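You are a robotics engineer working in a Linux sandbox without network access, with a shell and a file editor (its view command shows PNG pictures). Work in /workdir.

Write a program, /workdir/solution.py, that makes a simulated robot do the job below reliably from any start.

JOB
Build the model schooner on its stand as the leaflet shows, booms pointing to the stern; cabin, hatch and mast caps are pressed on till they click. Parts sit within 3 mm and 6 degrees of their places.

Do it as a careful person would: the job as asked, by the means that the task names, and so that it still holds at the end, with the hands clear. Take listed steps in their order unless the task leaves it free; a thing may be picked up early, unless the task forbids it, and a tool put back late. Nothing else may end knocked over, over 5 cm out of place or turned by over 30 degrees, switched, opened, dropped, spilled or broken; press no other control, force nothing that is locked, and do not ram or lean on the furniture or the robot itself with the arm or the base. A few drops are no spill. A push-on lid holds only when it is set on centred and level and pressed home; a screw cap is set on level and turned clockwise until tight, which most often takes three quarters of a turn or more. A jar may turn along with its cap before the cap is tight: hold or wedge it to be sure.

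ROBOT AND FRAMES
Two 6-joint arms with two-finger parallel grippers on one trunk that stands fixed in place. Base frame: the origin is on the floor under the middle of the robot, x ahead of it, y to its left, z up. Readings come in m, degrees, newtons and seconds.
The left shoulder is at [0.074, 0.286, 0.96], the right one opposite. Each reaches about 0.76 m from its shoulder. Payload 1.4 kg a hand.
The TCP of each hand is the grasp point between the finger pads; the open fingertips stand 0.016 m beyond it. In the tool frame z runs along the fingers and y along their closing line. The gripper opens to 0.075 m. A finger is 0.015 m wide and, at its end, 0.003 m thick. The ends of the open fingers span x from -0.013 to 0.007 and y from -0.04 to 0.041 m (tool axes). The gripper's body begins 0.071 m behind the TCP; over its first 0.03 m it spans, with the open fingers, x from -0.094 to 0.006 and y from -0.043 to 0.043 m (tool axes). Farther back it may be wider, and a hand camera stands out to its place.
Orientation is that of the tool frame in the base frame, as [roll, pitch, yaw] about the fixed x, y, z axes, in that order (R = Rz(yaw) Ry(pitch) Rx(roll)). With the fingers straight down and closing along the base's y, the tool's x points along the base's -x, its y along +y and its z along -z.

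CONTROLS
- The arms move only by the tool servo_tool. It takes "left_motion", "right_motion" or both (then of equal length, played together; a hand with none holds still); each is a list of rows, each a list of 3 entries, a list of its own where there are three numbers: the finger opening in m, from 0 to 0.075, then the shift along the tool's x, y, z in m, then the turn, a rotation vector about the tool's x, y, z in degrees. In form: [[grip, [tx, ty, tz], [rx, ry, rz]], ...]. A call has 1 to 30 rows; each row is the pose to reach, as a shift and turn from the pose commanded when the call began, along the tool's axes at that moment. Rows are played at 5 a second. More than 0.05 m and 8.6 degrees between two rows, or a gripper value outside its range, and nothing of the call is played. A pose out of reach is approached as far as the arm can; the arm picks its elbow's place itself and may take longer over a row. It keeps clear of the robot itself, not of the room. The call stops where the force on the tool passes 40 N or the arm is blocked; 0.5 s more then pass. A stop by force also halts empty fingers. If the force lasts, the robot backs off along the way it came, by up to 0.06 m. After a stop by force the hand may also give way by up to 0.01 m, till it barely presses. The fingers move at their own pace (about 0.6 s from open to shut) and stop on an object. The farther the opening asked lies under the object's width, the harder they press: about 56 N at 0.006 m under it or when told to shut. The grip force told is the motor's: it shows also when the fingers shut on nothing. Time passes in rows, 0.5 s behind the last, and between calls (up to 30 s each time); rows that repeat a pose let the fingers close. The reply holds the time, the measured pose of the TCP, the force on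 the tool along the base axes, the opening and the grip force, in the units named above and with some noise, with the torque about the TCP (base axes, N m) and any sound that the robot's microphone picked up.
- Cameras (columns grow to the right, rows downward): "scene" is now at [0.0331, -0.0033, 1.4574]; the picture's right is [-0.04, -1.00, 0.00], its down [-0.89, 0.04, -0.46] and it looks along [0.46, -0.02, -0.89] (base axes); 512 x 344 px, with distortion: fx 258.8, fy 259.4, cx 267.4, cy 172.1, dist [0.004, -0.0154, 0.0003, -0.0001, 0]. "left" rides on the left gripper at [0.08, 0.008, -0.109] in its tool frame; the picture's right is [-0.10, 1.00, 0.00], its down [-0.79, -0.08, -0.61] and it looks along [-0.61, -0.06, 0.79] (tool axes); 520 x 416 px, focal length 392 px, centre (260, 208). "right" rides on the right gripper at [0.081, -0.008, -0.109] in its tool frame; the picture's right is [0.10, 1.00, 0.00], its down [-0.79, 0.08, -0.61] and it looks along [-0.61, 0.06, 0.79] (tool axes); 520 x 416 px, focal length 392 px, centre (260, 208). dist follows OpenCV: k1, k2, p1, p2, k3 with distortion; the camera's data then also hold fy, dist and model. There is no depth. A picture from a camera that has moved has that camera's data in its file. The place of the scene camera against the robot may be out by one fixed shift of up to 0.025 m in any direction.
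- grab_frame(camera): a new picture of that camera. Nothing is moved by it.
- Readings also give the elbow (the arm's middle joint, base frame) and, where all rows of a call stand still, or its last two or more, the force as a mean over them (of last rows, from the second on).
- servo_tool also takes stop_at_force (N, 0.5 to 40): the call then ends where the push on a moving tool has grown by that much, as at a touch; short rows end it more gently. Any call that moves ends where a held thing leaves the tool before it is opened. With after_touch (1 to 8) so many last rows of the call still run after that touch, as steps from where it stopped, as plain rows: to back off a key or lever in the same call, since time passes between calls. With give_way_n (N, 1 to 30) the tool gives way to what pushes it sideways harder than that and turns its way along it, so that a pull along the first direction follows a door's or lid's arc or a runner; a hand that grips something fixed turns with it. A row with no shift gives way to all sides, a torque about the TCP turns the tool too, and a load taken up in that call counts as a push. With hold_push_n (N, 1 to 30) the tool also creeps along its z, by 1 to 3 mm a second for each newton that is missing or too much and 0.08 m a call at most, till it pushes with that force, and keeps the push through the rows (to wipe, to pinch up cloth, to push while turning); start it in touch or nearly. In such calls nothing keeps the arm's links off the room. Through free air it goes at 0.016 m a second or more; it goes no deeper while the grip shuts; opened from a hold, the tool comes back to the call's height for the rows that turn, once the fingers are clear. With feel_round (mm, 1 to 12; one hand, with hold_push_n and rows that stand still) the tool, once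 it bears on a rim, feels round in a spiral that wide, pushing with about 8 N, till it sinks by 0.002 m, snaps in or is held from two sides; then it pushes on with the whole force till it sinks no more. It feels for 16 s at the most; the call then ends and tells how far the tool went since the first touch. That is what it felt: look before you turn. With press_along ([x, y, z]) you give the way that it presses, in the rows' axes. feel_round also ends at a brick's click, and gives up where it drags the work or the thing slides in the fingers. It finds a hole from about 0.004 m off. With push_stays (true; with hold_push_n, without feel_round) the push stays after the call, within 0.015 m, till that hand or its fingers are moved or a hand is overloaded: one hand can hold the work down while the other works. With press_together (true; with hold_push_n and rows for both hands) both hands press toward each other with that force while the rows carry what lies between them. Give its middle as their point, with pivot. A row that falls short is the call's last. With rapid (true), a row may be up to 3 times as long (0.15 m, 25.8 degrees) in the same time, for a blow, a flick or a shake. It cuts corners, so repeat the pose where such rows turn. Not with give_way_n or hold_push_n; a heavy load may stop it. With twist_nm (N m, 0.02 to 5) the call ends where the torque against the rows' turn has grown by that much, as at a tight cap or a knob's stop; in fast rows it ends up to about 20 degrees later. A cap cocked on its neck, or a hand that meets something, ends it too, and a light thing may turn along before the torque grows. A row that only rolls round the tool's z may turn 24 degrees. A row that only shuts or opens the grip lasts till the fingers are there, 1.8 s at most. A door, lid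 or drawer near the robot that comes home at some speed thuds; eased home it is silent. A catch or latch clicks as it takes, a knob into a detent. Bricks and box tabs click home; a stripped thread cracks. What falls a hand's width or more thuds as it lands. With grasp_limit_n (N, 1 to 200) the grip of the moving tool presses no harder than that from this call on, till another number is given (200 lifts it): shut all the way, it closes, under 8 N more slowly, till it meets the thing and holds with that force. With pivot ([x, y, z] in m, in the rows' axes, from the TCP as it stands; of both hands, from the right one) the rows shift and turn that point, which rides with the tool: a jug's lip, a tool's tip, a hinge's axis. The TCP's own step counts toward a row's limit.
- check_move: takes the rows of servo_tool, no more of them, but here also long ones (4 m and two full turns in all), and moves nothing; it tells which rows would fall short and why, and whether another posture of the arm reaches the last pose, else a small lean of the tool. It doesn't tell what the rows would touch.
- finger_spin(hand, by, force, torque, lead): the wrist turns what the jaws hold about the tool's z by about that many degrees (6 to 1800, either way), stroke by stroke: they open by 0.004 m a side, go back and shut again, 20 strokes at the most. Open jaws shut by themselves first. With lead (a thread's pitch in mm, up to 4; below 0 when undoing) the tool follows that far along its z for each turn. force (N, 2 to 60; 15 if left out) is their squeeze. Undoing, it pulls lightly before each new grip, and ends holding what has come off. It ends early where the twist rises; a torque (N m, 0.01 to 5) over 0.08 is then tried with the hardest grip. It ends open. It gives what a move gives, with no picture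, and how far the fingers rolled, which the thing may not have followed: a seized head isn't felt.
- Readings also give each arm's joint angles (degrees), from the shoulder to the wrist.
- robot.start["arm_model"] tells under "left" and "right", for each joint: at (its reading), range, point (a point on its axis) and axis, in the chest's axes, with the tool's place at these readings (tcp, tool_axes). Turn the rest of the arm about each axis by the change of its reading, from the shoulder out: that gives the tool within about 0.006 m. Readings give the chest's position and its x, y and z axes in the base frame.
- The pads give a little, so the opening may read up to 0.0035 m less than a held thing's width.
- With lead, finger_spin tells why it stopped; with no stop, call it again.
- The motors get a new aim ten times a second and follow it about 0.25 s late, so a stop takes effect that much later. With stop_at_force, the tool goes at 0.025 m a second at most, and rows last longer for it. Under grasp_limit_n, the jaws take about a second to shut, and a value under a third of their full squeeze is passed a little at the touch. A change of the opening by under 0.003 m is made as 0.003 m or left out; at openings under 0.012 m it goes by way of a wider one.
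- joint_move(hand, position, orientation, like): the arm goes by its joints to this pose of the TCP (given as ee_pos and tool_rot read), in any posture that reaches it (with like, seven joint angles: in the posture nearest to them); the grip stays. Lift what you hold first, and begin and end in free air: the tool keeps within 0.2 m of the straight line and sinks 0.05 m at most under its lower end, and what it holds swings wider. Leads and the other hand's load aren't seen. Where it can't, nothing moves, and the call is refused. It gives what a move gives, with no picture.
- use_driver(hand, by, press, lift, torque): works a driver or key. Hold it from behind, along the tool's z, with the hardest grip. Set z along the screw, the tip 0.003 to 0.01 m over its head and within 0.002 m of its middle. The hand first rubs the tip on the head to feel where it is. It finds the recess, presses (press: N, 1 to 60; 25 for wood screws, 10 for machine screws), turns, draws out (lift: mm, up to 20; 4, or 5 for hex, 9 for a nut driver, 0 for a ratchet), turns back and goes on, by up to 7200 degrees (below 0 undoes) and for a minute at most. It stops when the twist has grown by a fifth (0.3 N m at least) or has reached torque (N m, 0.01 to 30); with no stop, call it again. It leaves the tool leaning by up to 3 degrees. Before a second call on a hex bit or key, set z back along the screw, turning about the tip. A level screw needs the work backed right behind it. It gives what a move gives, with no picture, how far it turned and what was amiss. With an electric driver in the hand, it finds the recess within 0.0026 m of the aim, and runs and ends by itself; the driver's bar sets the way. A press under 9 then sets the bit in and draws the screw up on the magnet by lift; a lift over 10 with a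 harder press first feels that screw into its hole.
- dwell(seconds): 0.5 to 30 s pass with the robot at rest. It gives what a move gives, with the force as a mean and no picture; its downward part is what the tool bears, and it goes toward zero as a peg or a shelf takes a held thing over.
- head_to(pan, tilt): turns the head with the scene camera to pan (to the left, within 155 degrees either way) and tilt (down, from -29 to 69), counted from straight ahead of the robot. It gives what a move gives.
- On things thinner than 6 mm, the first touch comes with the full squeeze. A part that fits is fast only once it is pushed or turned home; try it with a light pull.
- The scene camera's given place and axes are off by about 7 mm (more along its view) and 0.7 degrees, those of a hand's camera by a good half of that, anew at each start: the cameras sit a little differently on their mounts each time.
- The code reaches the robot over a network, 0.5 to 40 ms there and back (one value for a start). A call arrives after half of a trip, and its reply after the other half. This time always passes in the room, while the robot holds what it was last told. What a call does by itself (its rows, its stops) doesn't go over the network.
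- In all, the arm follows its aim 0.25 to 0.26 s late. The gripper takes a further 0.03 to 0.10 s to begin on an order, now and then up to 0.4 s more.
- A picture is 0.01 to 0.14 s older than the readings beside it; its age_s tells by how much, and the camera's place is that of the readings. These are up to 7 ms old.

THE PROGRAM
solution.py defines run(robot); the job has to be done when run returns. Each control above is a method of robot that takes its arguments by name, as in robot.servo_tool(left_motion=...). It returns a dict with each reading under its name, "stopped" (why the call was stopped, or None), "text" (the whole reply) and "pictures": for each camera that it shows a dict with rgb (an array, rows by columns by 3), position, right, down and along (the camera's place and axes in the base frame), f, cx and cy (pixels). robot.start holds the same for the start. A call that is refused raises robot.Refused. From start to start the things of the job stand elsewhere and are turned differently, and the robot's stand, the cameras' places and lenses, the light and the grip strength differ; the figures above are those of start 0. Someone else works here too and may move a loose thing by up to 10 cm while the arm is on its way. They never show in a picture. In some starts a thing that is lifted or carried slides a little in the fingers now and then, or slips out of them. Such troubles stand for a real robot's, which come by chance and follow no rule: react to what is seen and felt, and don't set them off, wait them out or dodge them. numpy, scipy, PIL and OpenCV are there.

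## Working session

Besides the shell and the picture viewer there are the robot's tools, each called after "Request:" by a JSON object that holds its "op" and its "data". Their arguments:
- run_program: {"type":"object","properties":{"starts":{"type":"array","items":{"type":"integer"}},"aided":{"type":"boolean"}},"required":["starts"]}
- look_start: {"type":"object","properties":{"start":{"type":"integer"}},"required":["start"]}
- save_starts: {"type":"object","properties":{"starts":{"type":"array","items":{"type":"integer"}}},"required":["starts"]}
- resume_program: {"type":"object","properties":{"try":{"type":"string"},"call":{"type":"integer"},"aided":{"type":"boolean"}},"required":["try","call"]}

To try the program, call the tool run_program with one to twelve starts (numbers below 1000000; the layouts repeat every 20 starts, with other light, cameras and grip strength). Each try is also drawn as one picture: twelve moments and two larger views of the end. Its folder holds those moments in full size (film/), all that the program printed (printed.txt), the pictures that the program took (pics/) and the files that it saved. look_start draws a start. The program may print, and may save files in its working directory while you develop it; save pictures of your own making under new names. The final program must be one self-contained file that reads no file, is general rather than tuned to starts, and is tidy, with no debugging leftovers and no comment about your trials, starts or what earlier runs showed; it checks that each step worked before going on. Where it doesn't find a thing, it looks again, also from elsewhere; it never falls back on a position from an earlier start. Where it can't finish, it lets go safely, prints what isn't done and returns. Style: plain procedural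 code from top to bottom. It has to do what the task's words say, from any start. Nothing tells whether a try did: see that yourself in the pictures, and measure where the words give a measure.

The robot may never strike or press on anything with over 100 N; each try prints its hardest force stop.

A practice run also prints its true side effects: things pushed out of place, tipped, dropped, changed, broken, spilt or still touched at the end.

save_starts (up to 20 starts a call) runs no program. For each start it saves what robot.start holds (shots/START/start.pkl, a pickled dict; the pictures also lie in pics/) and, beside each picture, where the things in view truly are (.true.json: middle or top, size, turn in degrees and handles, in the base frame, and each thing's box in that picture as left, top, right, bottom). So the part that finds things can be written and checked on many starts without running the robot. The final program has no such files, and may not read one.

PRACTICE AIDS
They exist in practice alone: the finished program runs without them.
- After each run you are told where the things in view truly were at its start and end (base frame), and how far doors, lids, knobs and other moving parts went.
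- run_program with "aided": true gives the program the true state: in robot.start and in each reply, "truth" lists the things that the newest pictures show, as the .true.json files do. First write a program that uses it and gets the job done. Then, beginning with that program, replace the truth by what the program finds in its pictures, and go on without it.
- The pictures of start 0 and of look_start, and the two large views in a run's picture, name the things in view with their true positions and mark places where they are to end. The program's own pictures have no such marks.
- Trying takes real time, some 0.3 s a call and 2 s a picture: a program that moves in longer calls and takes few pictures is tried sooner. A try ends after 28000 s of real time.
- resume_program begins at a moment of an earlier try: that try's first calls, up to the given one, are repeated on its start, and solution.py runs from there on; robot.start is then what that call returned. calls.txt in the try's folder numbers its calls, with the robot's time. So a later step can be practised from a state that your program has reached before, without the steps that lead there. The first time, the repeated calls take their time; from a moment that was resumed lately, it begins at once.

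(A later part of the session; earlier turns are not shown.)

```bash
cd /workdir && cat src/g_find.py
```

```text
# ---------------------------------------------------------------- finding things

BIG = ("stand", "red plank", "blue plank", "yellow plank", "tray", "deck", "keel", "leaflet", "white plank")
FLAT = (*PLANKS, "tray", "stand")
FACING = ("tray", "leaflet")
LOOK_ALIKES = ("cask", "helm", "cap")
AREA = np.array([(0.14, -0.72), (0.96, 0.72)])


def plan_view(eye, pitch):
    """A view from this place straight down on the whole table, with that much of it to a pixel."""
    view = Record(pose=frame(eye, np.diag([1, -1, -1])), focal=(eye[2] - TABLE) / pitch, blockers=[], pitch=pitch,
                  centre=np.array([eye[0] - AREA[0, 0], AREA[1, 1] - eye[1]]) / pitch, size=(np.ptp(AREA, axis=0) / pitch).astype(int))
    view.places = on_level(view, np.dstack(np.meshgrid(*map(np.arange, view.size))), TABLE)
    return view


MAP = plan_view(Z * 1000, 2 * MM)


def paint(image, view, points, value):
    """Fills the outline of these points in an image of the view."""
    points = points[(points - view.pose[:3, 3]) @ view.pose[:3, 2] > 0.015]
    if len(points):
        cv2.fillConvexPoly(image, cv2.convexHull(project(view, points).round().astype(np.int32)), value)
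    return image


def flat_tops():
    """The corners and the colour of each known top that a part may lie on, the lowest first."""
    tops = [(carry(pose_of(thing), thing.shape.solids[0].points), thing.shape.solids[0].colour) for thing in world.things if thing.name in FLAT]
    return sorted(tops, key=lambda top: top[0][:, 2].max())


def ground_map():
    heights = np.full(MAP.size[::-1], TABLE, np.float32)
    for corners, _ in flat_tops():
        paint(heights, MAP, corners, corners[:, 2].max())
    return np.dstack([MAP.places[..., :2], heights])


def coverage(view, places):
    """How well a hand's view shows each of these places, from 0 to 1."""
    free = np.ones(view.size[::-1], np.float32)
    free[[0, -1]] = free[:, [0, -1]] = 0
    for shape, pose in view.blockers:
        for solid in shape.solids[any(shape is SHAPES[name] for name in FLAT):]:
            paint(free, view, carry(pose, solid.points if shape.solids[1:] else shape.cloud), 0)
    rays = view.pose[:3, 3] - places
    distance = np.linalg.norm(rays, axis=-1)
    return (pixels_at(cv2.erode(free, np.ones((7, 7))), project(view, places))
            * np.clip((0.7 - distance) / 0.35, 0, 1) * np.clip((rays[..., 2] / distance - 0.35) / 0.35, 0, 1))


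def colour_heat(views, name):
    """For each cell of the map, how much a spot of the part's colours stands out there in these views."""
    shape = SHAPES[name]
    colours = np.array([solid.colour for solid in shape.solids])[shape.skin[:, 6].astype(int)]
    colours = [colour for colour in set(colours) if np.mean(colours == colour) > 0.15]
    places = ground_map() + Z * (0.04 if name == "large gaff" else 0.009)
    under = [(cv2.dilate(paint(np.zeros(MAP.size[::-1]), MAP, corners, 3), np.ones((9, 9))), colour) for corners, colour in flat_tops()]
    total, ground, weight = np.zeros((3, *MAP.size[::-1]), np.float32)
    for view in views:
        shown = coverage(view, places)
        cells = shown > 0
        pixels = pixels_at(view.image, project(view, places))[cells]
        own = sum(likeness(pixels, colour) for colour in colours)
        rest = likeness(pixels, "table") + likeness(pixels, "pale wood")
        for mask, colour in under:
            rest[mask[cells] > 0] += 3 * likeness(pixels[mask[cells] > 0], colour)
        total[cells] += shown[cells] * own / (own + rest + 0.02)
        ground[cells] += shown[cells] * rest / (own + rest + 0.02)
        weight += shown
    width = np.sort(np.ptp(shape.corners, axis=0))[1].clip(0, 0.03) / MAP.pitch
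    spot, round_it, on_table = (cv2.GaussianBlur(values, (0, 0), blur) / (cv2.GaussianBlur(weight, (0, 0), blur) + 0.3)
                                for values, blur in ((total, 0.3 * width), (total, 1.5 * width), (ground, 12)))
    return (spot - round_it) * np.clip(2 * on_table, 0.3, 1)


def yaws_for(name, count):
    yaws = wrap(np.arange(count) * 2 * np.pi / count)
    return yaws[abs(yaws) < 40 * DEG] if name in FACING else yaws


def outline_heat(view, name):
    """For each cell of the map, how well a big thing that stands there, turned in the best way, goes with the view."""
    shape, level = SHAPES[name], plan_view(view.pose[:3, 3], 3 * MM)
    pixels = project(view, level.places)
    shown = cv2.erode(np.float32(((pixels > 0) & (pixels < view.size)).all(2)), np.ones((5, 5)))
    image, half = pixels_at(view.image, pixels), int(1.6 * shape.radius / level.pitch) + 2
    for other, pose in view.blockers:
        if other is not SHAPES["tray"] and other is not SHAPES["leaflet"]:
            paint(shown, level, carry(pose, other.solids[0].points), 0)
    field = np.dstack([edge_field(image, 1.2), colour_share(image, shape.solids[0].colour)]) * cv2.erode(shown, np.ones((4, 4)))[..., None]
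    field = np.pad(field, ((half, half), (half, half), (0, 0)))
    place = on_level(level, np.argwhere(shown).mean(0)[::-1], TABLE) if shown.any() else level.places[0, 0]
    wide, heat = Record(**vars(level) | dict(centre=level.centre + 1000, size=level.size + 2000)), 0
    for yaw in yaws_for(name, 90):
        pose, kernel = resting(name, turn(Z * yaw), place), np.zeros((2 * half + 1, 2 * half + 1, 4), np.float32)
        edges, skin = visible_edges(shape, pose, wide), visible_skin(shape, pose, wide)[0]
        (u, v), (x, y) = (np.clip(p - project(wide, place) + half + 0.5, 0, 2 * half).astype(int).T for p in (edges.pixels, skin))
        a, b = edges.normals.T
        np.add.at(kernel[..., :3], (v, u), ([a * a - 0.3, 2 * a * b, b * b - 0.3] * edges.weights).T / (edges.weights.sum() + 1))
        np.add.at(kernel[..., 3], (y, x), 0.2 / max(len(skin), 1))
        heat = np.maximum(heat, cv2.matchTemplate(field, kernel, cv2.TM_CCORR))
    return pixels_at(heat, project(level, MAP.places))


def peaks_in(heat, count, apart):
    """The places of the highest peaks of a map."""
    places = []
    while len(places) < count and heat.max() > 0.04:
        places.append(MAP.places[tuple(peak_of(heat)[::-1])])
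        cv2.circle(heat, peak_of(heat), int(apart / MAP.pitch), 0, -1)
    return places


def grounds_near(place, name):
    """The levels that a part may rest on at this place."""
    u, v = project(MAP, place).astype(int)
    return [TABLE] if name in BIG else np.unique(ground_map()[max(v - 4, 0):v + 5, max(u - 4, 0):u + 5, 2].round(3))


def likely_poses(view, name, place, within):
    """The resting poses near a place whose edges and colours go best with the view."""
    shape, bare, found = SHAPES[name], Record(**vars(view) | dict(blockers=[])), []
    scale = view.focal / norm(view.pose[:3, 3] - place)
    reach, blur = int(within * scale) + 2, max(1.2, shape.radius * scale / 45)
    squares = windows(edge_field(view.image, blur), reach)
    shares = {colour: windows(colour_share(view.image, colour) - 0.4, reach) for colour in {solid.colour for solid in shape.solids}}
    for rest, ground in itertools.product(rests_of(name), grounds_near(place, name)):
        count = 1 if name in ROUND and abs(rest[2, 2]) > 0.999 else int(np.clip(2 * shape.radius * scale / blur, 24, 72))
        merits, poses = [], []
        for yaw in yaws_for(name, count):
            pose = resting(name, turn(Z * yaw) @ rest, np.array([*place[:2], ground]))
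            edges, (pixels, colours) = visible_edges(shape, pose, bare), visible_skin(shape, pose, bare)
            skip, middle = 1 + len(pixels) // 50, carry(pose, shape.centre)
            (u, v), colours = pixels[::skip].round().astype(int).T, colours[::skip]
            scores = edge_scores(squares, edges) - 0.12 * edges.weights.sum() + 0.2 * skip * sum(
                shares[colour][v[colours == colour], u[colours == colour]].sum((0, 1)) for colour in set(colours))
            merits.append(scores.max())
            poses.append(shifted(pose, on_level(view, project(view, middle) + peak_of(scores) - reach, middle[2]) - middle))
        tops = np.flatnonzero((merits >= np.roll(merits, 1)) & (merits >= np.roll(merits, -1)))
        found += [(merits[k], poses[k]) for k in sorted(tops, key=merits.__getitem__)[-2:]]
    return [pose for _, pose in sorted(found, key=lambda each: -each[0])[:8]]


def sunk_by(points, things):
    """How deep these points are in the things or in the table."""
    return -min([points[:, 2].min() - TABLE] + [clearance(shape, carry(inverse(pose), points)).min() for shape, pose in placed(things)])


def is_taken(name, pose):
    """Whether a known thing is in this place already."""
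    core = carry(pose, (SHAPES[name].skin[:, :3] + SHAPES[name].centre) / 2)
    return sunk_by(core, [thing for thing in world.things if name in BIG or thing.name not in FLAT]) > MM


def sightings(view, name, place, within):
    """Fits of a thing of this name near a place, the best first."""
    shape, doubt = SHAPES[name], spread((3, 3, 1 + 9 * (view.camera is world.head)), (0.7, 0.7, 6))
    fits = [rate(fit_shape(shape, pose, view, doubt, (3, 2, 2)), shape, view) for pose in likely_poses(view, name, place, within)]
    return sorted(fits, key=lambda fit: -fit.merit)


def candidates(views, name, wanted):
    """Fits of what looks most like a thing of this name in the wanted cells of the map, the best first."""
    fits, radius = [], SHAPES[name].radius
    for view in views:
        view.blockers = view.robot + placed(world.things)
    if name in BIG:
        for view in views:
            for place in peaks_in(outline_heat(view, name) * wanted, 3, 0.04):
                fits += sightings(view, name, place, 0.012)[:1]
    else:
        for place in peaks_in(colour_heat(views, name) * wanted, 6, np.clip(1.3 * radius, 0.015, 0.03)):
            shown = {view: coverage(view, place[None, None] + Z * 0.02).item() for view in views}
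            seen = [fit for view in sorted(views, key=shown.get)[-2:] if shown[view] > 0.3 * max(shown.values())
                    for fit in sightings(view, name, place, 0.008 + 0.5 * radius)[:1]]
            if seen:
                fits.append(max(seen, key=lambda fit: fit.merit))
                fits[-1].score = np.mean([fit.score for fit in seen]) - 0.1 * (len(seen) < 2)
    return sorted((fit for fit in fits if fit.score > 0.45 and not is_taken(name, fit.pose)), key=lambda fit: -fit.score)


def joint_fit(name, pose, views, leaning):
    """The pose near this one that suits all the views; a leaning thing may be tilted and raised."""
    shape, slack = SHAPES[name], spread(0.5, 0.5)
    doubt, guess = spread((3, 3, 4 if leaning else 0.5), (12, 12, 8) if leaning else (1.5, 1.5, 8)), pose
    for reaches in ((5, 3), (3, 2)):
        parts = [evidence(fit_shape(shape, pose, view, doubt, reaches), pose, slack) for view in views]
        information = np.linalg.inv(doubt) + sum(part[0] for part in parts)
        pose = nudged(pose, np.linalg.solve(information, sum(part[1] for part in parts) + np.linalg.solve(doubt, step_between(pose, guess))))
    fits = [rate(fit_shape(shape, pose, view, slack, (2,)), shape, view) for view in views]
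    support, score, merit, count = np.mean([(fit.support, fit.score, fit.merit, fit.count) for fit in fits], 0)
    unlikely = 0.04 * leaning + 25 * max(0, sunk_by(carry(pose, shape.cloud), world.things) - 1.2 * MM)
    return Record(name=name, pose=pose, doubt=np.linalg.inv(information) + slack, support=support, score=score, merit=merit - unlikely * count)


def inspect(name, pose):
    """Looks closely, from two sides, at what seems to be a thing in this pose, and takes note of what it is."""
    probe, views = Record(shape=SHAPES[name], local=pose, parent=None), []
    middle = middle_of(probe)
    for _ in range(2):
        arm = go_to_see([probe], middle, 0.18 + 1.2 * probe.shape.radius, [view.pose[:3, 3] for view in views], placed([probe]))
        views += [look(arm)] if arm else []
    names = [other for other in (LOOK_ALIKES if name in LOOK_ALIKES else [name]) if is_missing(other)]
    fits = [joint_fit(other, fit.pose, views, leaning) for other in names for view in views
            for fit in sightings(view, other, middle, 0.015)[:5] for leaning in (False, True)[:1 + (other not in FACING + ("stand",))]]
    fits = sorted((fit for fit in fits if not is_taken(fit.name, fit.pose)), key=lambda fit: -fit.merit)
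    say_fits(name, pose, fits, views)  #D
    if fits and fits[0].score > 0.6 and fits[0].support > 0.33:
        back = inverse(views[-1].pose)
        thing = add_thing(fits[0].name, back @ fits[0].pose, both(back[:3, :3]) @ fits[0].doubt @ both(back[:3, :3]).T, views[-1].camera)
        attach(thing, None)
        thing.socket = next((place for place in tray_stations(thing.name) if norm(step_between(pose_of(place), pose_of(thing))[:3]) < 0.004), None)
        thing.confirmed = True


def is_missing(name):
    return len(named(name)) < 1 + (name in ROUND)


def survey(wanted, most):
    """Pictures from the hands that together show the wanted cells of the map."""
    places, need, views = ground_map()[::12, ::12], wanted[::12, ::12].astype(float), []
    for arm in world.arms.values():
        reachable = np.linalg.norm(places - arm.parent.local[:3, 3], axis=2) < 0.8
        own, postures = need * reachable * (places[..., 1] * SIDE[arm.name] > -0.08), []
        while not load_of(arm) and len(postures) < most and own.sum() > 0.08 * wanted[::12, ::12].sum() / most + 1:
            targets = world.random.choice(places.reshape(-1, 3), 30, p=own.ravel() / own.sum())
            options = [q for target in targets for q in itertools.islice(view_postures(arm, target, 0.37, 40, 40), 2)]
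            posture = first_free(arm, sorted(options, key=lambda q: -(coverage(view_from(arm, q), places) * own).sum()))
            if posture is None:
                break
            left = 1 - 0.8 * coverage(view_from(arm, posture), places)
            own, need, postures = own * left, need * left, postures + [posture]
        while postures:
            arm.opening = OPEN
            travel(arm, postures.pop(span(np.array(postures), arm.q).argmin()))
            views.append(look(arm))
            say("survey", None, views[-1])  #D
    return views


def cells_near(things, distance):
    """The cells of the map within that distance of the area that these things span."""
    inside = paint(np.zeros(MAP.size[::-1], np.uint8), MAP, np.vstack([carry(pose, shape.corners) for shape, pose in placed(things)]), 1)
    return cv2.distanceTransform(1 - inside, cv2.DIST_L2, 5) * MAP.pitch <= distance


def find(names, views, wanted):
    """Finds the missing things of these names among what the views show of the wanted cells."""
    for name in names:
        for fit in candidates(views, name, wanted) if views and is_missing(name) else ():
            if is_missing(name) and not is_taken(name, fit.pose):
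                inspect(name, fit.pose)
```

```bash
cd /workdir && cat src/h_plan.py
```

```text
# ---------------------------------------------------------------- planning grips and the stations on a part's way

def plank_grips(name):
    """Planks are gripped across their top edges, best near the middle."""
    (_, (stern, length, beam), thickness, _, _) = PLANKS[name]
    return [(Y, beam * width, (stern + along * length, 0, thickness - 0.5), (span * length, 0, 0), cost)
            for along, span, width, cost in ((0.46, 0.13, 1, 0), (0.22, 0.06, 0.97, 1.5), (0.68, 0.05, 0.96, 1.5), (0.08, 0.06, 0.85, 3))]


def sleeve_grips():
    return [(turn(Z * angle * DEG) @ Y, 13.7, (0, 0, 42), (0, 0, 34), abs(angle) / 40) for angle in (0, -25, 25, -45, 45)]


# closing axis, width, middle and half sizes of the gripped patch, cost and, if it is limited, the range of the fingers' slant
GRIPS = {name: plank_grips(name) for name in PLANKS} | {
    "stand": [(turn(Z * angle * DEG) @ Y, 5.5, (0, 0, 65), (0, 0, 38), abs(angle) / 100) for angle in range(-75, 91, 15)],
    "cabin": [(Y, 33.5, (0, 0, 10), (10, 0, 7.8), 0), (X, 37.8, (0, 0, 10), (0, 10, 7.8), 0.1), (Z, 17.8, (0, 0, 8.9), (15, 14, 0), 0.3)],
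    "hatch": [(Y, 31.3, (0, 0, 7), (9, 0, 5.8), 0), (X, 27.5, (0, 0, 7), (0, 9, 5.8), 0), (Z, 12.8, (0, 0, 6.4), (12, 13, 0), 0.3)],
    "bowsprit": [(Y, 10.1, (0, 0, 5), (12, 0, 5), 0), (Y, 9.5, (34, 0, 5), (18, 0, 5), 1), (Z, 9.9, (31, 0, 5), (24, 3, 0), 0.5),
                 (X, 68, (22, 0, 5), (0, 3, 5), 1.5)],
    "cask": [(Y, 13.7, (0, 0, 8.5), (0, 0, 5), 0)],
    "helm": [(Y, 10.8, (0, 0, 8), (5.4, 0, 8), 0), (X, 14, (-1.6, 0, 9), (0, 5, 7), 0.6)],
    "mast": [(Y, 7.5, (0, 0, 85), (0, 0, 40), 0)],
    "jib": [(Y, 10.8, (0, 0, 13), (5.4, 0, 12), 0), (X, 10.8, (0, 0, 12), (0, 5.4, 11), 0.2), (Y, 2.2, (-4, 0, 52), (20, 0, 18), 0.5)]
    + [(X * side, 10.8, (0, 4.2 * side, 18), (0, 1.2, 6), 1, (-56, -45)) for side in (1, -1)],
    "small gaff": sleeve_grips(), "large gaff": sleeve_grips(),
    "cap": [(Y, 14.6, (0, 0, 6), (0, 0, 5.5), 0)],
}
GRIP_SETS = {}
FINGER_CORNERS = np.unique(FINGERS[1].corners, axis=0)
ROOMY, SLACK, HOVER, TRANSFER = 0.005, 0.008, 0.015, 3.0


def spins_of(name):
    """The turns about its own axis that leave a part looking the same."""
    count = 24 if name in ROUND else 2 if name in ("cabin", "hatch") else 1
    return np.array([frame(axes=turn(Z * 2 * np.pi * k / count)) for k in range(count)])


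def grip_family(shape, count, axis, width, middle, halves, slants=()):
    """Tool poses that pinch this patch and keep clear of the rest of the part, with how much they touch and where."""
    random = np.random.default_rng(2)
    patch = box(*(np.linspace(m - h, m + h, min(int(1.4 * h), 30) + 1) for m, h in zip(middle, halves))) * MM
    along = Rotation.from_rotvec(np.outer(random.uniform(*slants or (0, 360), count) * DEG, axis)).apply(X if axis[2] else -Z)
    across = np.outer(random.choice((1,) if slants else (-1, 1), count), axis)
    poses = np.tile(np.eye(4), (count, 1, 1))
    poses[:, :3, :3] = np.stack([np.cross(across, along), across, along], -1)
    on_pad = np.column_stack([random.uniform(-5, 6, count), np.zeros(count), 15.5 - 13 * random.random(count) ** 1.5]) * MM
    poses[:, :3, 3] = random.choice(patch, count) - (poses[:, :3, :3] @ on_pad[..., None])[..., 0]
    x, _, z = np.moveaxis((patch - poses[:, None, :3, 3]) @ poses[:, :3, :3], -1, 0) / MM
    touch = np.clip([(16 - z) / 4, (z + 11) / 4, (7 - x) / 2, (x + 5 + 0.3 * (16 - z)) / 2], 0, 1).prod(0) + 1e-9
    points = (shape.cloud[::2] - poses[:, None, :3, 3]) @ poses[:, :3, :3]
    free = np.array([clearance(PALM, each).min() > MM for each in points])
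    points[..., 1] = abs(points[..., 1]) - (width + 3) * MM / 2
    free &= [clearance(FINGERS[1], each[each[:, 1] > -MM]).min(initial=1) >= MM for each in points]
    shares = touch.sum(1) / np.percentile(touch.sum(1), 80)
    keep = free & (shares > 0.15)
    return poses[keep], shares[keep], (touch @ patch / touch.sum(1, keepdims=True))[keep]


def grips_of(name):
    """Many poses of the tool on a part, each with its width, the lines that the pads align, and a cost."""
    if name not in GRIP_SETS:
        shape, rows = SHAPES[name], []
        for axis, width, middle, halves, cost, *slants in GRIPS[name]:
            count = int((2000 if name in ROUND else 7000) / len(GRIPS[name]) ** 0.6)
            for pose, share, contact in zip(*grip_family(shape, count, axis, width, middle, halves, *slants)):
                off_centre = norm(np.cross(contact - shape.centre * (name in PLANKS, 0, 1), axis))
                rows.append((pose, width * MM, np.array(halves) > 0, cost + 3 * max(0, 1 - share) ** 2 + off_centre / 0.08))
        GRIP_SETS[name] = Record(**dict(zip(("poses", "widths", "lines", "costs"), map(np.array, zip(*rows)))))
    return GRIP_SETS[name]


def station(local, parent=None, depth=0.0, cost=0.0, final=False):
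    """A place for a part: on a flat top, or that deep in or on something."""
    return Record(local=local, parent=parent, depth=depth, cost=cost, final=final)


def strain(arm, tools):
    """A cost for coming near the joints' limits."""
    spare = leeway(arm, joints_for(arm.parent.local, tools))
    return np.where(spare.min(-1) > DEG, (np.maximum(0, 1 - spare / (20 * DEG)) ** 2).sum(-1), np.inf)


def yielding(arm, tools):
    """How far the wrist's joints, all together, give way to each newton that the fingertips press down with."""
    q = joints_for(arm.parent.local, tools)
    tips, pitch = tools[..., :3, 3] + tools[..., :3, 2] * 0.012, q[..., 1:4].sum(-1)
    root = (tools @ inverse(FLANGE))[..., :3, 3]
    ahead = np.stack([np.cos(q[..., 0]), np.sin(q[..., 0]), 0 * pitch], -1)
    out, aside = ((tips - root) * ahead).sum(-1), np.cross(ahead, tips - root)[..., 2]
    return np.hypot(out + WRIST * np.cos(pitch), aside) / STIFFNESS[3]


def rough_costs(arm, tools, widths, depth, obstacles, least):
    """The cost of each tool pose from the arm's reach and from how near the hand's corners come to things."""
    costs = np.maximum(strain(arm, tools), strain(arm, tools + np.outer(np.eye(4)[2] * (depth + HOVER if depth else 0.004), np.eye(4)[3])))
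    index = np.flatnonzero(np.isfinite(costs))
    finger = FINGER_CORNERS + Y * (widths[index, None, None] + SLACK) / 2
    body = np.tile(np.vstack([PALM.corners, CAMERA_STALK[arm.name].corners]), (len(index), 1, 1))
    points = np.hstack([finger, finger * (1, -1, 1), body]) @ tools[index, :3, :3].transpose(0, 2, 1) + tools[index, None, :3, 3]
    room = points[..., 2] - TABLE
    for (shape, pose), low, high in zip(obstacles.bodies, obstacles.low, obstacles.high):
        if len(index) and (np.maximum(low - tools[0, :3, 3], tools[0, :3, 3] - high) < 0.2).all():
            near = ((points > low - ROOMY) & (points < high + ROOMY)).all(2) & (room.min(1, keepdims=True) > least)
            room[near] = np.minimum(room[near], clearance(shape, carry(inverse(pose), points[near])))
    tips, rest = room[:, :2 * len(FINGER_CORNERS)].min(1), room[:, 2 * len(FINGER_CORNERS):].min(1)
    costs[index] += np.where((tips > 1.6 * least) & (rest > 3 * least), 0.3 * (1 + tools[index, 2, 2]) + 2.5 * np.maximum(0, 1 - tips / 0.005) ** 2
                             + np.maximum(0, 1 - rest / 0.02) ** 2, np.inf)
    return costs


def room_at(arm, tool, opening, obstacles, enough=ROOMY):
    q = reach(arm, tool)
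    return -1 if q is None else gap(arm_bodies(arm, q, opening), obstacles, enough, floor=0)


def examine(arm, shape, pose, tool, width, depth, obstacles, least=MM, slack=SLACK):
    """Whether a grip is free at a station: the least room that it has, and the way out for the empty hand."""
    itself, opening = boxed([([(shape, pose)], 0)]), min(OPEN, width + slack)
    room = room_at(arm, tool, opening, obstacles)
    for height in np.arange(depth + HOVER, 0, -0.03) if depth else ():
        room = room if room < least else min(room, room_at(arm, shifted(tool, Z * height), width, obstacles))
    for way in (-tool[:3, 2], unit(Z - tool[:3, 2]), Z) if room >= least else ():
        rooms = [room]
        for length in np.arange(0.012, 0.13, 0.012):
            out = shifted(tool, way * length)
            own = room_at(arm, out, opening, itself, 0.012)
            rooms.append(room_at(arm, out, opening, obstacles) if own > least else -1)
            if rooms[-1] < least:
                break
            if length > 0.03 and own >= 0.012:
                return Record(room=min(rooms), out=way * length)
    return None


def cheapest_route(costs, stations, legs):
    """The cheapest chain of up to that many transfers from the first station to a final one."""
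    values, tables = np.array([0 if each.final else np.inf for each in stations]), []
    for _ in range(legs):
        arrivals = costs + (values + [each.cost for each in stations])[:, None]
        arrivals[0] = np.inf
        totals = costs + arrivals.min(0) + TRANSFER
        tables.append((totals.argmin(1), arrivals))
        values = np.where([each.final for each in stations], 0, totals.min(1))
    route, here = [], 0
    for choices, arrivals in tables[::-1]:
        if np.isfinite(values[0]) and not stations[here].final:
            route.append((here, choices[here], arrivals[:, choices[here]].argmin()))
            here = route[-1][2]
    return values[0], route


def plan_route(thing, stations, legs, worst=np.inf):
    """The first transfer of the best route over these stations, or None. Grips are checked only as they are chosen."""
    grips, spins, arms = grips_of(thing.name), spins_of(thing.name), list(world.arms.values())
    held = thing.parent in arms
    if held:
        own = dict(poses=inverse(thing.local), widths=thing.width, lines=grips.lines[0], costs=0)
        grips = Record(**{key: np.concatenate([[value], getattr(grips, key)[:None if legs > 1 else 0]]) for key, value in own.items()})
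    count, checked = len(grips.poses), {}
    needed = np.where(held & (np.arange(count) == 0), 0, MM)
    obstacles = [obstacles_for(arm, [thing], PARKED) for arm in arms]
    poses = np.array([pose_of(each) @ spins for each in stations])
    costs = np.array([[np.hstack([rough_costs(arm, pose @ grips.poses, grips.widths, each.depth, around, MM * (not held)) + grips.costs / 2
                                  for arm, around in zip(arms, obstacles)]) for pose in spun] for spun, each in zip(poses, stations)])
    for cost, spun, each in zip(costs, poses, stations):
        if each.depth and thing.name in CLICKING:
            cost += [np.hstack([100 * yielding(arm, pose @ grips.poses) for arm in arms]) for pose in spun]
    if held:
        costs[0] = np.inf
        costs[0, 0, arms.index(thing.parent) * count] = 0
        checked[0, 0, arms.index(thing.parent) * count] = None
    least = costs.min(1)
    for _ in range(1500):
        value, route = cheapest_route(least, stations, legs)
        if not value < worst:
            return None
        keys = [(n, costs[n, :, column].argmin(), column) for start, column, end in route for n in (start, end)]
        if all(key in checked for key in keys):
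            hand, index = divmod(keys[0][2], count)
            to = Record(**vars(stations[route[0][2]]))
            to.local = to.local @ spins[keys[1][1]]
            return Record(arm=arms[hand], grip=grips.poses[index], width=grips.widths[index], lines=grips.lines[index], value=value,
                          spin=spins[keys[0][1]], to=to, out=checked[keys[1]].out, way=[stations[end] for _, _, end in route])
        for n, spin, column in set(keys) - set(checked):
            hand, index = divmod(column, count)
            pose, grip = poses[n, spin], grips.poses[index]
            found = checked[n, spin, column] = examine(arms[hand], thing.shape, pose, pose @ grip, grips.widths[index],
                                                       stations[n].depth, obstacles[hand], needed[index])
            costs[n, spin, column] += 0.6 * (1 - found.room / ROOMY) ** 2 if found else np.inf
            if not found:
                alike = abs((grips.poses - grip)[:, :3] * (1, 1, 1, 25)).max((1, 2)) < 0.17
                costs[n, spin, hand * count + np.flatnonzero(alike)] += 0.15
            least[n] = costs[n].min(0)
    return None


HULL = make_shape([(np.vstack([box((-134, 100), (-42, 42), (0, 100)), box((168,), (-3, 3), (0, 100))]), "black")], step=6)


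def is_loose(thing):
    return thing.name not in ("tray", "leaflet", "stand") and thing not in world.fitted.values()


def apart(one, two, enough):
    """The distance between two (shape, pose) pairs, up to what is enough."""
    return gap([one], boxed([([two], 0)]), enough, floor=0)


def in_the_yard(name, pose, site, share=1.0):
    """Whether a thing lying there is in the way of the ship, or too near it to be picked up."""
    margin = share * (0.014 if name in PLANKS else 0.04)
    return apart((SHAPES[name], pose), (SHAPES["stand"] if name in ("keel", "red plank") else HULL, site), margin) < margin


def free_stations(thing, count, final=False):
    """Places on the table and on the tray, clear of other things, where the part can be put down."""
    tray, shape, found = named("tray")[0], thing.shape, []
    others = [other for other in world.things if other is not thing and other is not tray]
    obstacles, tray_pose = boxed([(placed(others), 0), (world.fixtures.values(), 0.03)]), pose_of(tray)
    pits = carry(tray_pose, np.array([(*hole[:2], 0) for hole in TRAY_HOLES + TRAY_PINS]) * MM)
    rests = [rest for rest in rests_of(thing.name) if thing.name != "cask" or rest[2, 2] < 0.9]
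    for _ in range(40 * count):
        x, y, yaw = world.random.uniform((0.2, -0.55, 0), (0.56, 0.5, 2 * np.pi))
        pose = resting(thing.name, turn(Z * yaw) @ rests[len(found) % len(rests)], np.array([x, y, TABLE]))
        points = carry(pose, shape.cloud)
        if (points[:, :2] @ world.table[:, :2].T + world.table[:, 2]).max() > 0 or in_the_yard(thing.name, pose, world.site):
            continue
        if clearance(tray.shape, carry(inverse(tray_pose), points * (1, 1, 0) + Z * (TABLE + 0.012))).max() < -0.008:
            pose = shifted(pose, Z * (TRAY_TOP - TABLE))
            room = np.linalg.norm(points[:, None, :2] - pits[:, :2], axis=2).min() + 0.008
        else:
            room = apart((shape, pose), (tray.shape, tray_pose), 0.05)
        room = min(room, gap([(shape, pose)], obstacles, 0.05, floor=0))
        if room > (0.016 if thing.name in PLANKS else 0.025):
            found.append(station(pose, cost=max(0, 1 - room / 0.05) * 2, final=final))
            if len(found) == count:
                break
    return found


def turns_of(name):
    """The turns, in degrees, with which a part can sit in or on a socket."""
    return (0, 90, 180, 270) if name in ("helm", "bowsprit", "jib") else (0, -50, 50) if "gaff" in name else (0,)


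def tray_stations(name):
    """The holes or pins of the tray that take this part, with each way that it can be turned there."""
    places = TRAY_PINS if "gaff" in name else [hole[:2] for hole in TRAY_HOLES if hole[2] == BORES.get(name)]
    depth = 27 * MM if "gaff" in name else -SHAPES[name].corners[:, 2].min()
    return [station(frame((x * MM, y * MM, 0), turn(Z * (angle - 90) * DEG)), tray, depth, 1.5)
            for tray in named("tray") for angle in turns_of(name) for x, y in places]


def seat_stations(seat):
    """The seat, and for a part that can sit there turned wrongly, those ways as stations on its way."""
    name, base, place, depth, _ = SEATS[seat]
    base = world.fitted.get(base) or named("stand")[0]
    return [station(frame(np.array(place) * MM, turn(Z * angle * DEG)), base, depth * MM, 1.5 * (angle != 0), angle == 0)
            for angle in turns_of(name)]


def has_room(thing, place):
    around = boxed([(placed(other for other in world.things if other not in (thing, place.parent) and other.name not in FLAT), 0)])
    return all(gap([(thing.shape, shifted(pose_of(place), Z * height))], around, 0.004) >= 0.004 for height in (0.005, place.depth + HOVER))


def route_to(thing, stations):
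    """The first transfer toward a final one of these stations: straight there if that is easy, else by way of others."""
    start = [station(pose_of(thing), depth=thing.socket.depth if thing.socket else 0)]
    direct = plan_route(thing, start + [each for each in stations if each.final], 1)
    if direct and direct.value < 2.2 * TRANSFER:
        return direct
    stations = [each for each in stations + tray_stations(thing.name) if each.final or has_room(thing, each)]
    for count in (24, 80):
        roundabout = plan_route(thing, start + stations + free_stations(thing, count), 3, direct.value - 1 if direct else np.inf)
        if roundabout or direct:
            return roundabout or direct
    return None


def plan_drag(thing, shift):
    """An arm and a pose of its shut fingers on top of the thing from which they can drag it that far, or None."""
    pose, options = pose_of(thing), []
    tops = carry(pose, thing.shape.skin[thing.shape.skin[:, 3:6] @ pose[2, :3] > 0.7, :3])
    top = tops[(np.linalg.norm((tops - middle_of(thing))[:, :2], axis=1) - 3 * tops[:, 2]).argmin()]
    for arm in world.arms.values():
        for yaw, tilt, roll in world.random.uniform(-1, 1, (500, 3)) * (np.pi, 60 * DEG, 25 * DEG):
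            tool = fingertips_on(top, turn(Z * yaw) @ turn(Y * tilt) @ turn(X * roll) @ DOWN)
            cost = max(strain(arm, shifted(tool, step)) for step in (Z * 0.01, shift - Z * 0.003))
            options.append((cost + tilt ** 2 + 2 * roll ** 2, len(options), arm, tool))
    return first_clear(thing, options, (shift / 2, shift))


def plan_press(thing):
    """An arm and a pose of its shut fingers from which they can press straight down on the thing, or None."""
    top, options = carry(pose_of(thing), Z * thing.shape.corners[:, 2].max()), []
    for arm in world.arms.values():
        for yaw, tilt, roll in world.random.uniform(-1, 1, (500, 3)) * (np.pi, 40 * DEG, 10 * DEG):
            tool = fingertips_on(top, turn(Z * yaw) @ turn(Y * tilt) @ turn(X * roll) @ DOWN)
            options.append((strain(arm, tool) + 30 * yielding(arm, tool) + tilt ** 2 + 6 * roll ** 2, len(options), arm, tool))
    return first_clear(thing, options, (Z * 0,))


def fingertips_on(point, axes):
    """The pose of the tool, turned that way, in which the lowest spot of its shut fingertips is at the point."""
    tips = np.array([(7, 0, 16), (-5, 0, 16)]) * MM @ axes.T
    return frame(point - np.average(tips, 0, np.exp(-(tips[:, 2] - tips[:, 2].min()) / MM)), axes)


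def first_clear(thing, options, steps):
    """The cheapest of these arms and tool poses on a thing whose hand has room at each step from there and on its way in."""
    for cost, _, arm, tool in sorted(options)[:150]:
        obstacles = obstacles_for(arm, [thing], PARKED)
        low = carry(tool, np.vstack([PALM.corners, CAMERA_STALK[arm.name].corners]))[:, 2].min()
        if np.isfinite(cost) and low > TABLE + 0.008 and all(
                room_at(arm, shifted(tool, step), 0, obstacles) >= 0.004 for step in (*steps, Z * 0.01, way_off(tool))):
            return arm, tool
    return None


def way_off(tool):
    return Z * 0.012 - tool[:3, 2] * 0.025
```

```bash
cd /workdir && cat src/i_work.py
```

```text
# ---------------------------------------------------------------- picking up and putting down

def shove_of(thing):
    """The slip of a thing that has been pushed over the table."""
    return thing, spread((6, 6, 0.1), (0.1, 0.1, 3 if thing.name in BIG else 10)), frame(middle_of(thing))


def slide_of(thing):
    """The slip of a held thing between the pads."""
    return thing, spread((4, 0.4, 4), (1, 6, 1)), pose_of(thing.parent) @ frame(Z * 0.008)


def widest_opening(arm, thing, tool, width):
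    """The widest opening with which the hand is about as free as with the least one, and its way out; or None."""
    obstacles, options = obstacles_for(arm, [thing], PARKED), []
    for slack in (SLACK, 0.014, 0.024):
        found = examine(arm, thing.shape, pose_of(thing), tool, width, 0, obstacles, -0.5 * MM, slack)
        if found:
            options.append((min(found.room, 0.003) + 0.03 * slack, slack, (min(OPEN, width + slack), found.out)))
    return max(options)[2] if options else None


def shun(thing, grip):
    """Makes grips like this one less welcome from now on."""
    grips = grips_of(thing.name)
    grips.costs += 1.0 * (abs((grips.poses - grip)[:, :3] * (1, 1, 1, 25)).max((1, 2)) < 0.3)


def hover_over(thing, plan):
    """Brings the open fingers before a thing and makes sure that it is there. Returns their way out."""
    arm, seen = plan.arm, thing.confirmed
    for stage in range(3):
        tool = pose_of(thing) @ plan.grip
        room = widest_opening(arm, thing, tool, plan.width)
        if not room:
            raise Trouble("no room for the fingers at the " + thing.name)
        arm.opening, out = room
        if stage == 2:
            break
        if stage == 0 or norm(step_between(pose_of(arm), shifted(tool, out))[:3]) > 0.012:
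            travel(arm, joints_or_trouble(arm, shifted(tool, out)))
        if stage == 1:
            run_in(arm, shifted(tool, out - unit(out) * 0.01), unit(out) * 0.01)
        view = look(arm, shove_of(thing))
        say("hover", thing, view)  #D
        seen |= shows(view, thing)
    thing.confirmed, thing.misses = False, 2 * (not seen)
    if not seen:
        raise Trouble("the %s isn't where it was" % thing.name)
    return out


def note_grip(arm, thing, plan):
    """The part rides on the hand now, centred between the pads and turned as they press it."""
    tool = pose_of(arm)
    attach(thing, arm)
    loosen(thing, spread((0.4, 3, 0.4), (3, 1.5, 3)), tool @ frame(Z * 0.008))
    pose, across = pose_of(thing), tool[:3, 1]
    contact = carry(pose @ plan.grip, Z * 0.008)
    rows = [(*across, *np.cross(contact - pose[:3, 3], across), (tool[:3, 3] - contact) @ across)] / np.array(0.2 * MM)
    lines = [(0, 0, 0, *np.cross(line, across), -line @ across) for line in pose[:3, :3].T[plan.lines]]
    rows = np.vstack([rows, np.array(lines) / ((2 if thing.name in PLANKS else 0.8) * DEG)])
    learn(thing, arm, rows[:, :6].T @ rows[:, :6], rows[:, :6].T @ rows[:, 6])
    thing.width, thing.pinched, thing.out = plan.width, arm.width, plan.out


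def grasp(thing, plan):
    """Shuts the fingers on a thing and checks that they hold it. Returns the way that they came in."""
    arm = plan.arm
    park(other_arm(arm))
    thing.local = thing.local @ plan.spin
    out = hover_over(thing, plan)
    tool = pose_of(thing) @ plan.grip
    for attempt in range(3):
        glide(arm, shifted(tool, unit(out) * 0.009), 0.006)
        q = glide(arm, tool, 0.003)
        log("  grip miss", step_between(pose_of(arm), tool)[:3] * 1000)  #D
        if norm(step_between(pose_of(arm), tool)[:3]) < 1.3 * MM:
            break
        note_trim(arm, q)
    opening = arm.opening
    set_opening(arm, 0)
    log("  width", round(arm.width * 1000, 1), "of", round(plan.width * 1000, 1), "moved", step_between(tool, pose_of(arm))[:3] * 1000)  #D
    if not -4.5 * MM < arm.width - plan.width < 1.5 * MM:
        set_opening(arm, opening)
        glide(arm, shifted(tool, out))
        shun(thing, plan.grip)
        thing.misses = 2
        raise Trouble("the fingers missed the " + thing.name)
    note_grip(arm, thing, plan)
    return out


def lift(thing, out=Z * HOVER):
    """Takes a held thing straight up, out of its socket or off its ground; at the end of the arm's reach by the way that the hand came."""
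    arm, socket = thing.parent, thing.socket
    rise = Z * (HOVER + (socket.depth - max(0, height_over(thing, socket)) if socket else 0))
    goal = shifted(pose_of(arm), rise if socket or reach(arm, shifted(pose_of(arm), rise)) is not None else 0.7 * out)
    for force in (0, 2, 5, 10):
        glide(arm, goal, 0.004, Z * force)
        if pose_of(arm)[2, 3] > goal[2, 3] - 0.007:
            thing.socket = None
            return
    let_go(thing, socket)
    raise Trouble("the %s doesn't come free" % thing.name)


def check_hold(thing):
    arm = thing.parent
    if arm.width < thing.pinched - max(2 * MM, 0.25 * thing.pinched) or thing.misses >= 4:
        note_loss(thing)
        raise Trouble("the %s has slipped out of the fingers" % thing.name)


def let_go(thing, socket):
    """Takes the strain off the arm, opens the fingers and draws them away."""
    arm = thing.parent
    arm.trim = np.zeros(6)
    play(arm, [arm.q] * 2)
    tool, thing.socket = pose_of(arm), socket
    attach(thing, socket and socket.parent)
    opening, out = widest_opening(arm, thing, tool, thing.width) or (min(OPEN, thing.width + SLACK), thing.out)
    set_opening(arm, opening)
    loosen(thing, spread(1.0, 2))
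    glide(arm, shifted(tool, out), 0.006)
    arm.opening = min(OPEN, opening + 0.012)


def tool_for(thing, place, height):
    """The tool's pose with the held part that high over a station."""
    pose = pose_of(place)
    return shifted(pose, (pose[:3, 2] if place.depth else Z) * height) @ inverse(thing.local)


def bring_over(thing, place, height):
    """Carries a held part to that height over a station and sees how it sits in the fingers."""
    arm = thing.parent
    park(other_arm(arm))
    travel(arm, joints_or_trouble(arm, tool_for(thing, place, height)))
    view = look(arm, *map(shove_of, named("stand")), slide_of(thing))
    say("over", thing, view, place.parent or thing)  #D
    check_hold(thing)
    if room_at(arm, tool_for(thing, place, 0), thing.width, obstacles_for(arm)) < -1.5 * MM:
        raise Trouble("the %s doesn't go there as it is held" % thing.name)


def put_down(thing, place):
    arm = thing.parent
    bring_over(thing, place, HOVER)
    run_in(arm, tool_for(thing, place, 0.007), Z * 0.008)
    for below in (1.5, 4):
        glide(arm, tool_for(thing, place, -below * MM), 0.002)
        if step_between(pose_of(place), pose_of(thing))[2] < 0.5 * MM:
            break
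    log("  put", step_between(pose_of(place), pose_of(thing)) * (1000, 1000, 1000, 57, 57, 57))  #D
    let_go(thing, None)
    reset(thing, None, shifted(pose_of(place), step_between(pose_of(place), pose_of(thing))[:3] * (1, 1, 0)), spread((2, 2, 0.3), (0.5, 0.5, 3)))
    view = look(arm, shove_of(thing))
    say("put down", thing, view)  #D
    thing.misses = 0 if shows(view, thing) else 2


# ---------------------------------------------------------------- fitting

def entry_points(thing):
    """Where a part first meets its seat, in its own frame."""
    return np.array([(0, 0, thing.shape.corners[:, 2].min())] + [(STERN_PIN * MM, 0, 0)] * (thing.name in PLANKS))


def offsets_from(thing, place):
    return carry(inverse(pose_of(place)) @ pose_of(thing), entry_points(thing)) - entry_points(thing)


def height_over(thing, place):
    return offsets_from(thing, place)[:, 2].max()


def beside(thing, place):
    """How far a part's entry is from its station's line."""
    return np.linalg.norm(offsets_from(thing, place)[:, :2], axis=1).max()


def slide(thing, place, height, pace, force=0.0):
    """Moves a held part along its station's line to that height, pushing down with that force."""
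    arm, start = thing.parent, height_over(thing, place)
    heights = np.linspace(start, height, math.ceil(abs(height - start) / pace) + 1)[1:]
    play(arm, [joints_for(arm.parent.local, tool_for(thing, place, each)) for each in (*heights, height)], -Z * force)


def post_watcher(thing, place, out):
    """Brings the other hand's camera to where it shows a held part and its seat from the side. Returns all arms that see them."""
    arm = thing.parent
    tools = tool_for(thing, place, 0), shifted(tool_for(thing, place, 0), out)
    avoid = [body for tool in tools for body in arm_bodies(arm, joints_for(arm.parent.local, tool))]
    target = carry(pose_of(thing), entry_points(thing).mean(0))
    watcher = go_to_see([thing, place.parent], target, 0.22, [pose_of(arm.camera)[:3, 3]], avoid, [other_arm(arm)])
    return [watcher, arm] if watcher else [arm]


def watch(thing, place, eyes):
    """Sees where a held part and its seat are; either may have moved."""
    views = [look(eye, *map(shove_of, named("stand")), slide_of(thing)) for eye in eyes]
    for view in views: say(view.camera.parent.name, thing, view, place.parent)  #D
    log("  seen", offsets_from(thing, place).ravel() * 1000 - [0, 0, place.depth * 1000] * len(entry_points(thing)))  #D
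    check_hold(thing)
    if named("stand")[0].misses >= 3:
        raise Trouble("the stand isn't where it was")


def line_up(thing, place, eyes):
    """Holds a part just over its station, as well in line as the arm can."""
    arm = thing.parent
    for _ in range(3):
        for _ in range(2):
            run_in(arm, tool_for(thing, place, place.depth + 0.006), Z * 0.009)
            log("  run in", round(beside(thing, place) * 1000, 1), round((height_over(thing, place) - place.depth) * 1000, 1))  #D
            if beside(thing, place) < 0.6 * MM:
                break
        before = tool_for(thing, place, place.depth)
        if eyes:
            watch(thing, place, eyes)
        if norm(step_between(before, tool_for(thing, place, place.depth))[:3]) < 0.8 * MM and beside(thing, place) < 1.0 * MM:
            break


def enter(thing, place, eyes):
    """Pecks at the hole or pin with a held part, first where it is seen and then round that place, till it goes in."""
    for attempt in range(14):
        radius, angle = 0.55 * MM * max(0, attempt - 1) ** 0.5, 2.4 * attempt
        trial = Record(**vars(place))
        trial.local = place.local @ frame(turn(Z * angle) @ X * radius, turn(Z * radius * world.random.normal() * 6 * (thing.name in PLANKS)))
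        line_up(thing, trial, eyes if attempt % 3 == 0 else [])
        thing.socket = place
        for force in (0, 2.5):
            slide(thing, trial, place.depth - 0.009, 0.0015, force)
            log("  peck", attempt, force, offsets_from(thing, place).ravel() * 1000 - [0, 0, place.depth * 1000] * len(entry_points(thing)))  #D
            if height_over(thing, place) < place.depth - 0.005:
                break
        watch(thing, place, eyes)
        if height_over(thing, place) < place.depth - 0.0045 and beside(thing, place) < 2.5 * MM:
            return
        lift(thing)
    raise Trouble("the %s doesn't go in" % thing.name)


def push_home(thing, place):
    """Slides a held part that has entered down to its seat, with more force where it sticks."""
    stuck = 0
    while stuck < 3:
        height = height_over(thing, place)
        slide(thing, place, max(height - 0.025, -2 * MM), 0.004 if height > 0.03 else 0.002, 1.0 + 3 * stuck)
        log("  down", stuck, offsets_from(thing, place).ravel() * 1000)  #D
        if height_over(thing, place) < (0.3 + stuck) * MM:
            break
        stuck = stuck + 1 if height_over(thing, place) > height - 0.004 else 0


def press(arm, clicks):
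    """Presses the fingertips down where they are, harder and harder, till one more click has been heard than that."""
    q, arm.trim, last = arm.q, np.zeros(6), 0
    for force in (7, 11, 15, 19, 23, 27, 31):
        if world.clicks == clicks:
            play(arm, [q] * 4, -np.outer(np.linspace(last, force, 4), Z))
            log("  press", force, step_between(tool_at(arm, q), pose_of(arm))[:3] * 1000, world.robot.log[-1]["reply"][arm.name + "_force"])  #D
            last = force
    play(arm, [q] * 4, -np.outer(np.linspace(last, 0, 4), Z))


def seat_and_let_go(thing, place):
    """Pushes a held part home; one that has to click is pressed till it does."""
    arm, clicks = thing.parent, world.clicks
    try:
        push_home(thing, place)
        if thing.name in CLICKING and height_over(thing, place) < 0.006:
            press(arm, clicks)
    finally:
        thing.clicked = world.clicks > clicks
        if load_of(arm):
            let_go(thing, place)


def error_of(thing, place):
    """How far a part is from its station, in distance and in turn."""
    error = min((step_between(pose_of(place) @ spin, pose_of(thing)) for spin in spins_of(thing.name)), key=lambda step: norm(step[3:]))
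    return norm(error[:3]), norm(error[3:5] if thing.name in ROUND else error[3:])


def is_in_line(thing, place):
    """Whether a part is in or on its station already, so that pushing and turning it will do."""
    return (thing.socket is not None and beside(thing, place) < 3 * MM and height_over(thing, place) < place.depth - 0.003
            and error_of(thing, place)[1] < (70 if "gaff" in thing.name else 25) * DEG)


def transfer(thing, stations):
    """Moves a part to a final one of these stations, if need be by way of others. Returns the arms that saw it arrive."""
    for _ in range(5):
        held = thing.parent in world.arms.values()
        plan = route_to(thing, stations)
        if not plan:
            raise NoRoute("there is no way to move the " + thing.name)
        log(thing.name, plan.arm.name, "legs", len(plan.way), "value", round(plan.value, 1), "width", round(plan.width * 1000, 1), "tilt", round(np.degrees(np.arccos(-(pose_of(thing) @ plan.spin @ plan.grip)[2, 2]))), "to", pose_of(plan.to)[:3, 3] * 1000)  #D
        stations, final = stations + [each for each in plan.way if not each.final], plan.to.final
        if not held:
            lift(thing, grasp(thing, plan))
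            view = look(plan.arm, slide_of(thing))
            say("lifted", thing, view)  #D
            check_hold(thing)
            plan = plan_route(thing, [station(pose_of(thing)), Record(**vars(plan.to) | dict(final=True))], 1)
            if not plan:
                continue
        thing.out, eyes = plan.out, [plan.arm]
        if plan.to.depth:
            bring_over(thing, plan.to, plan.to.depth + HOVER)
            eyes = post_watcher(thing, plan.to, plan.out)
            watch(thing, plan.to, eyes[:-1])
            enter(thing, plan.to, eyes)
            seat_and_let_go(thing, plan.to)
        else:
            put_down(thing, plan.to)
        if final:
            return eyes
        if thing.misses >= 2:
            break
    raise Trouble("the %s hasn't got to its place" % thing.name)


def adjust(thing, place):
    """Takes hold of a part that is in line with its seat and pushes and turns it home."""
    plan = plan_route(thing, [station(pose_of(thing)), station(place.local, place.parent, final=True)], 1)
    if not plan:
        raise Trouble("the %s can't be gripped where it sits" % thing.name)
    log("adjust", thing.name, plan.arm.name, np.array(error_of(thing, place)) * (1000, 57))  #D
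    grasp(thing, plan)
    place = Record(**vars(place) | dict(local=place.local @ min(spins_of(thing.name), key=lambda spin: norm(
        step_between(pose_of(place) @ spin, pose_of(thing))[3:]))))
    glide(plan.arm, tool_for(thing, place, max(0, height_over(thing, place)) + MM), 0.003)
    seat_and_let_go(thing, place)
    return [plan.arm]


def touch(thing, plan, action):
    """Sets the shut fingertips on a thing, lets them act there and takes them away."""
    if not plan:
        raise Trouble("the fingertips can't get at the " + thing.name)
    arm, grip = plan[0], inverse(pose_of(thing)) @ plan[1]
    park(other_arm(arm))
    arm.opening = 0.03
    travel(arm, joints_or_trouble(arm, shifted(plan[1], way_off(plan[1]))))
    view = look(arm, shove_of(named("stand")[0] if thing.socket else thing))
    say("touch", thing, view)  #D
    set_opening(arm, 0)
    for _ in range(2):
        run_in(arm, shifted(pose_of(thing) @ grip, Z * 0.005), Z * 0.006)
    glide(arm, shifted(pose_of(thing) @ grip, -Z * 0.003), 0.002)
    log("  touched", step_between(pose_of(thing) @ grip, pose_of(arm))[:3] * 1000)  #D
    try:
        action(arm)
    finally:
        glide(arm, shifted(pose_of(arm), way_off(pose_of(arm))), 0.006)
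        arm.opening = 0.03
    return [arm]


def press_on(thing):
    clicks = world.clicks
    eyes = touch(thing, plan_press(thing), lambda arm: press(arm, clicks))
    thing.clicked = world.clicks > clicks
    return eyes


def drag(thing, shift, plan):
    """Presses the fingertips lightly on a thing and slides it over the table."""
    def pull(arm):
        start = pose_of(arm)
        glide(arm, start, push=-Z * 3)
        glide(arm, shifted(start, shift), 0.004, unit(shift) * 1.5 - Z * 3)
        log("  dragged", step_between(start, pose_of(arm))[:3] * 1000, shift * 1000)  #D
        thing.local = shifted(thing.local, step_between(start, pose_of(arm))[:3] * (1, 1, 0))
        loosen(*shove_of(thing))

    touch(thing, plan, pull)
    thing.misses = 2
```

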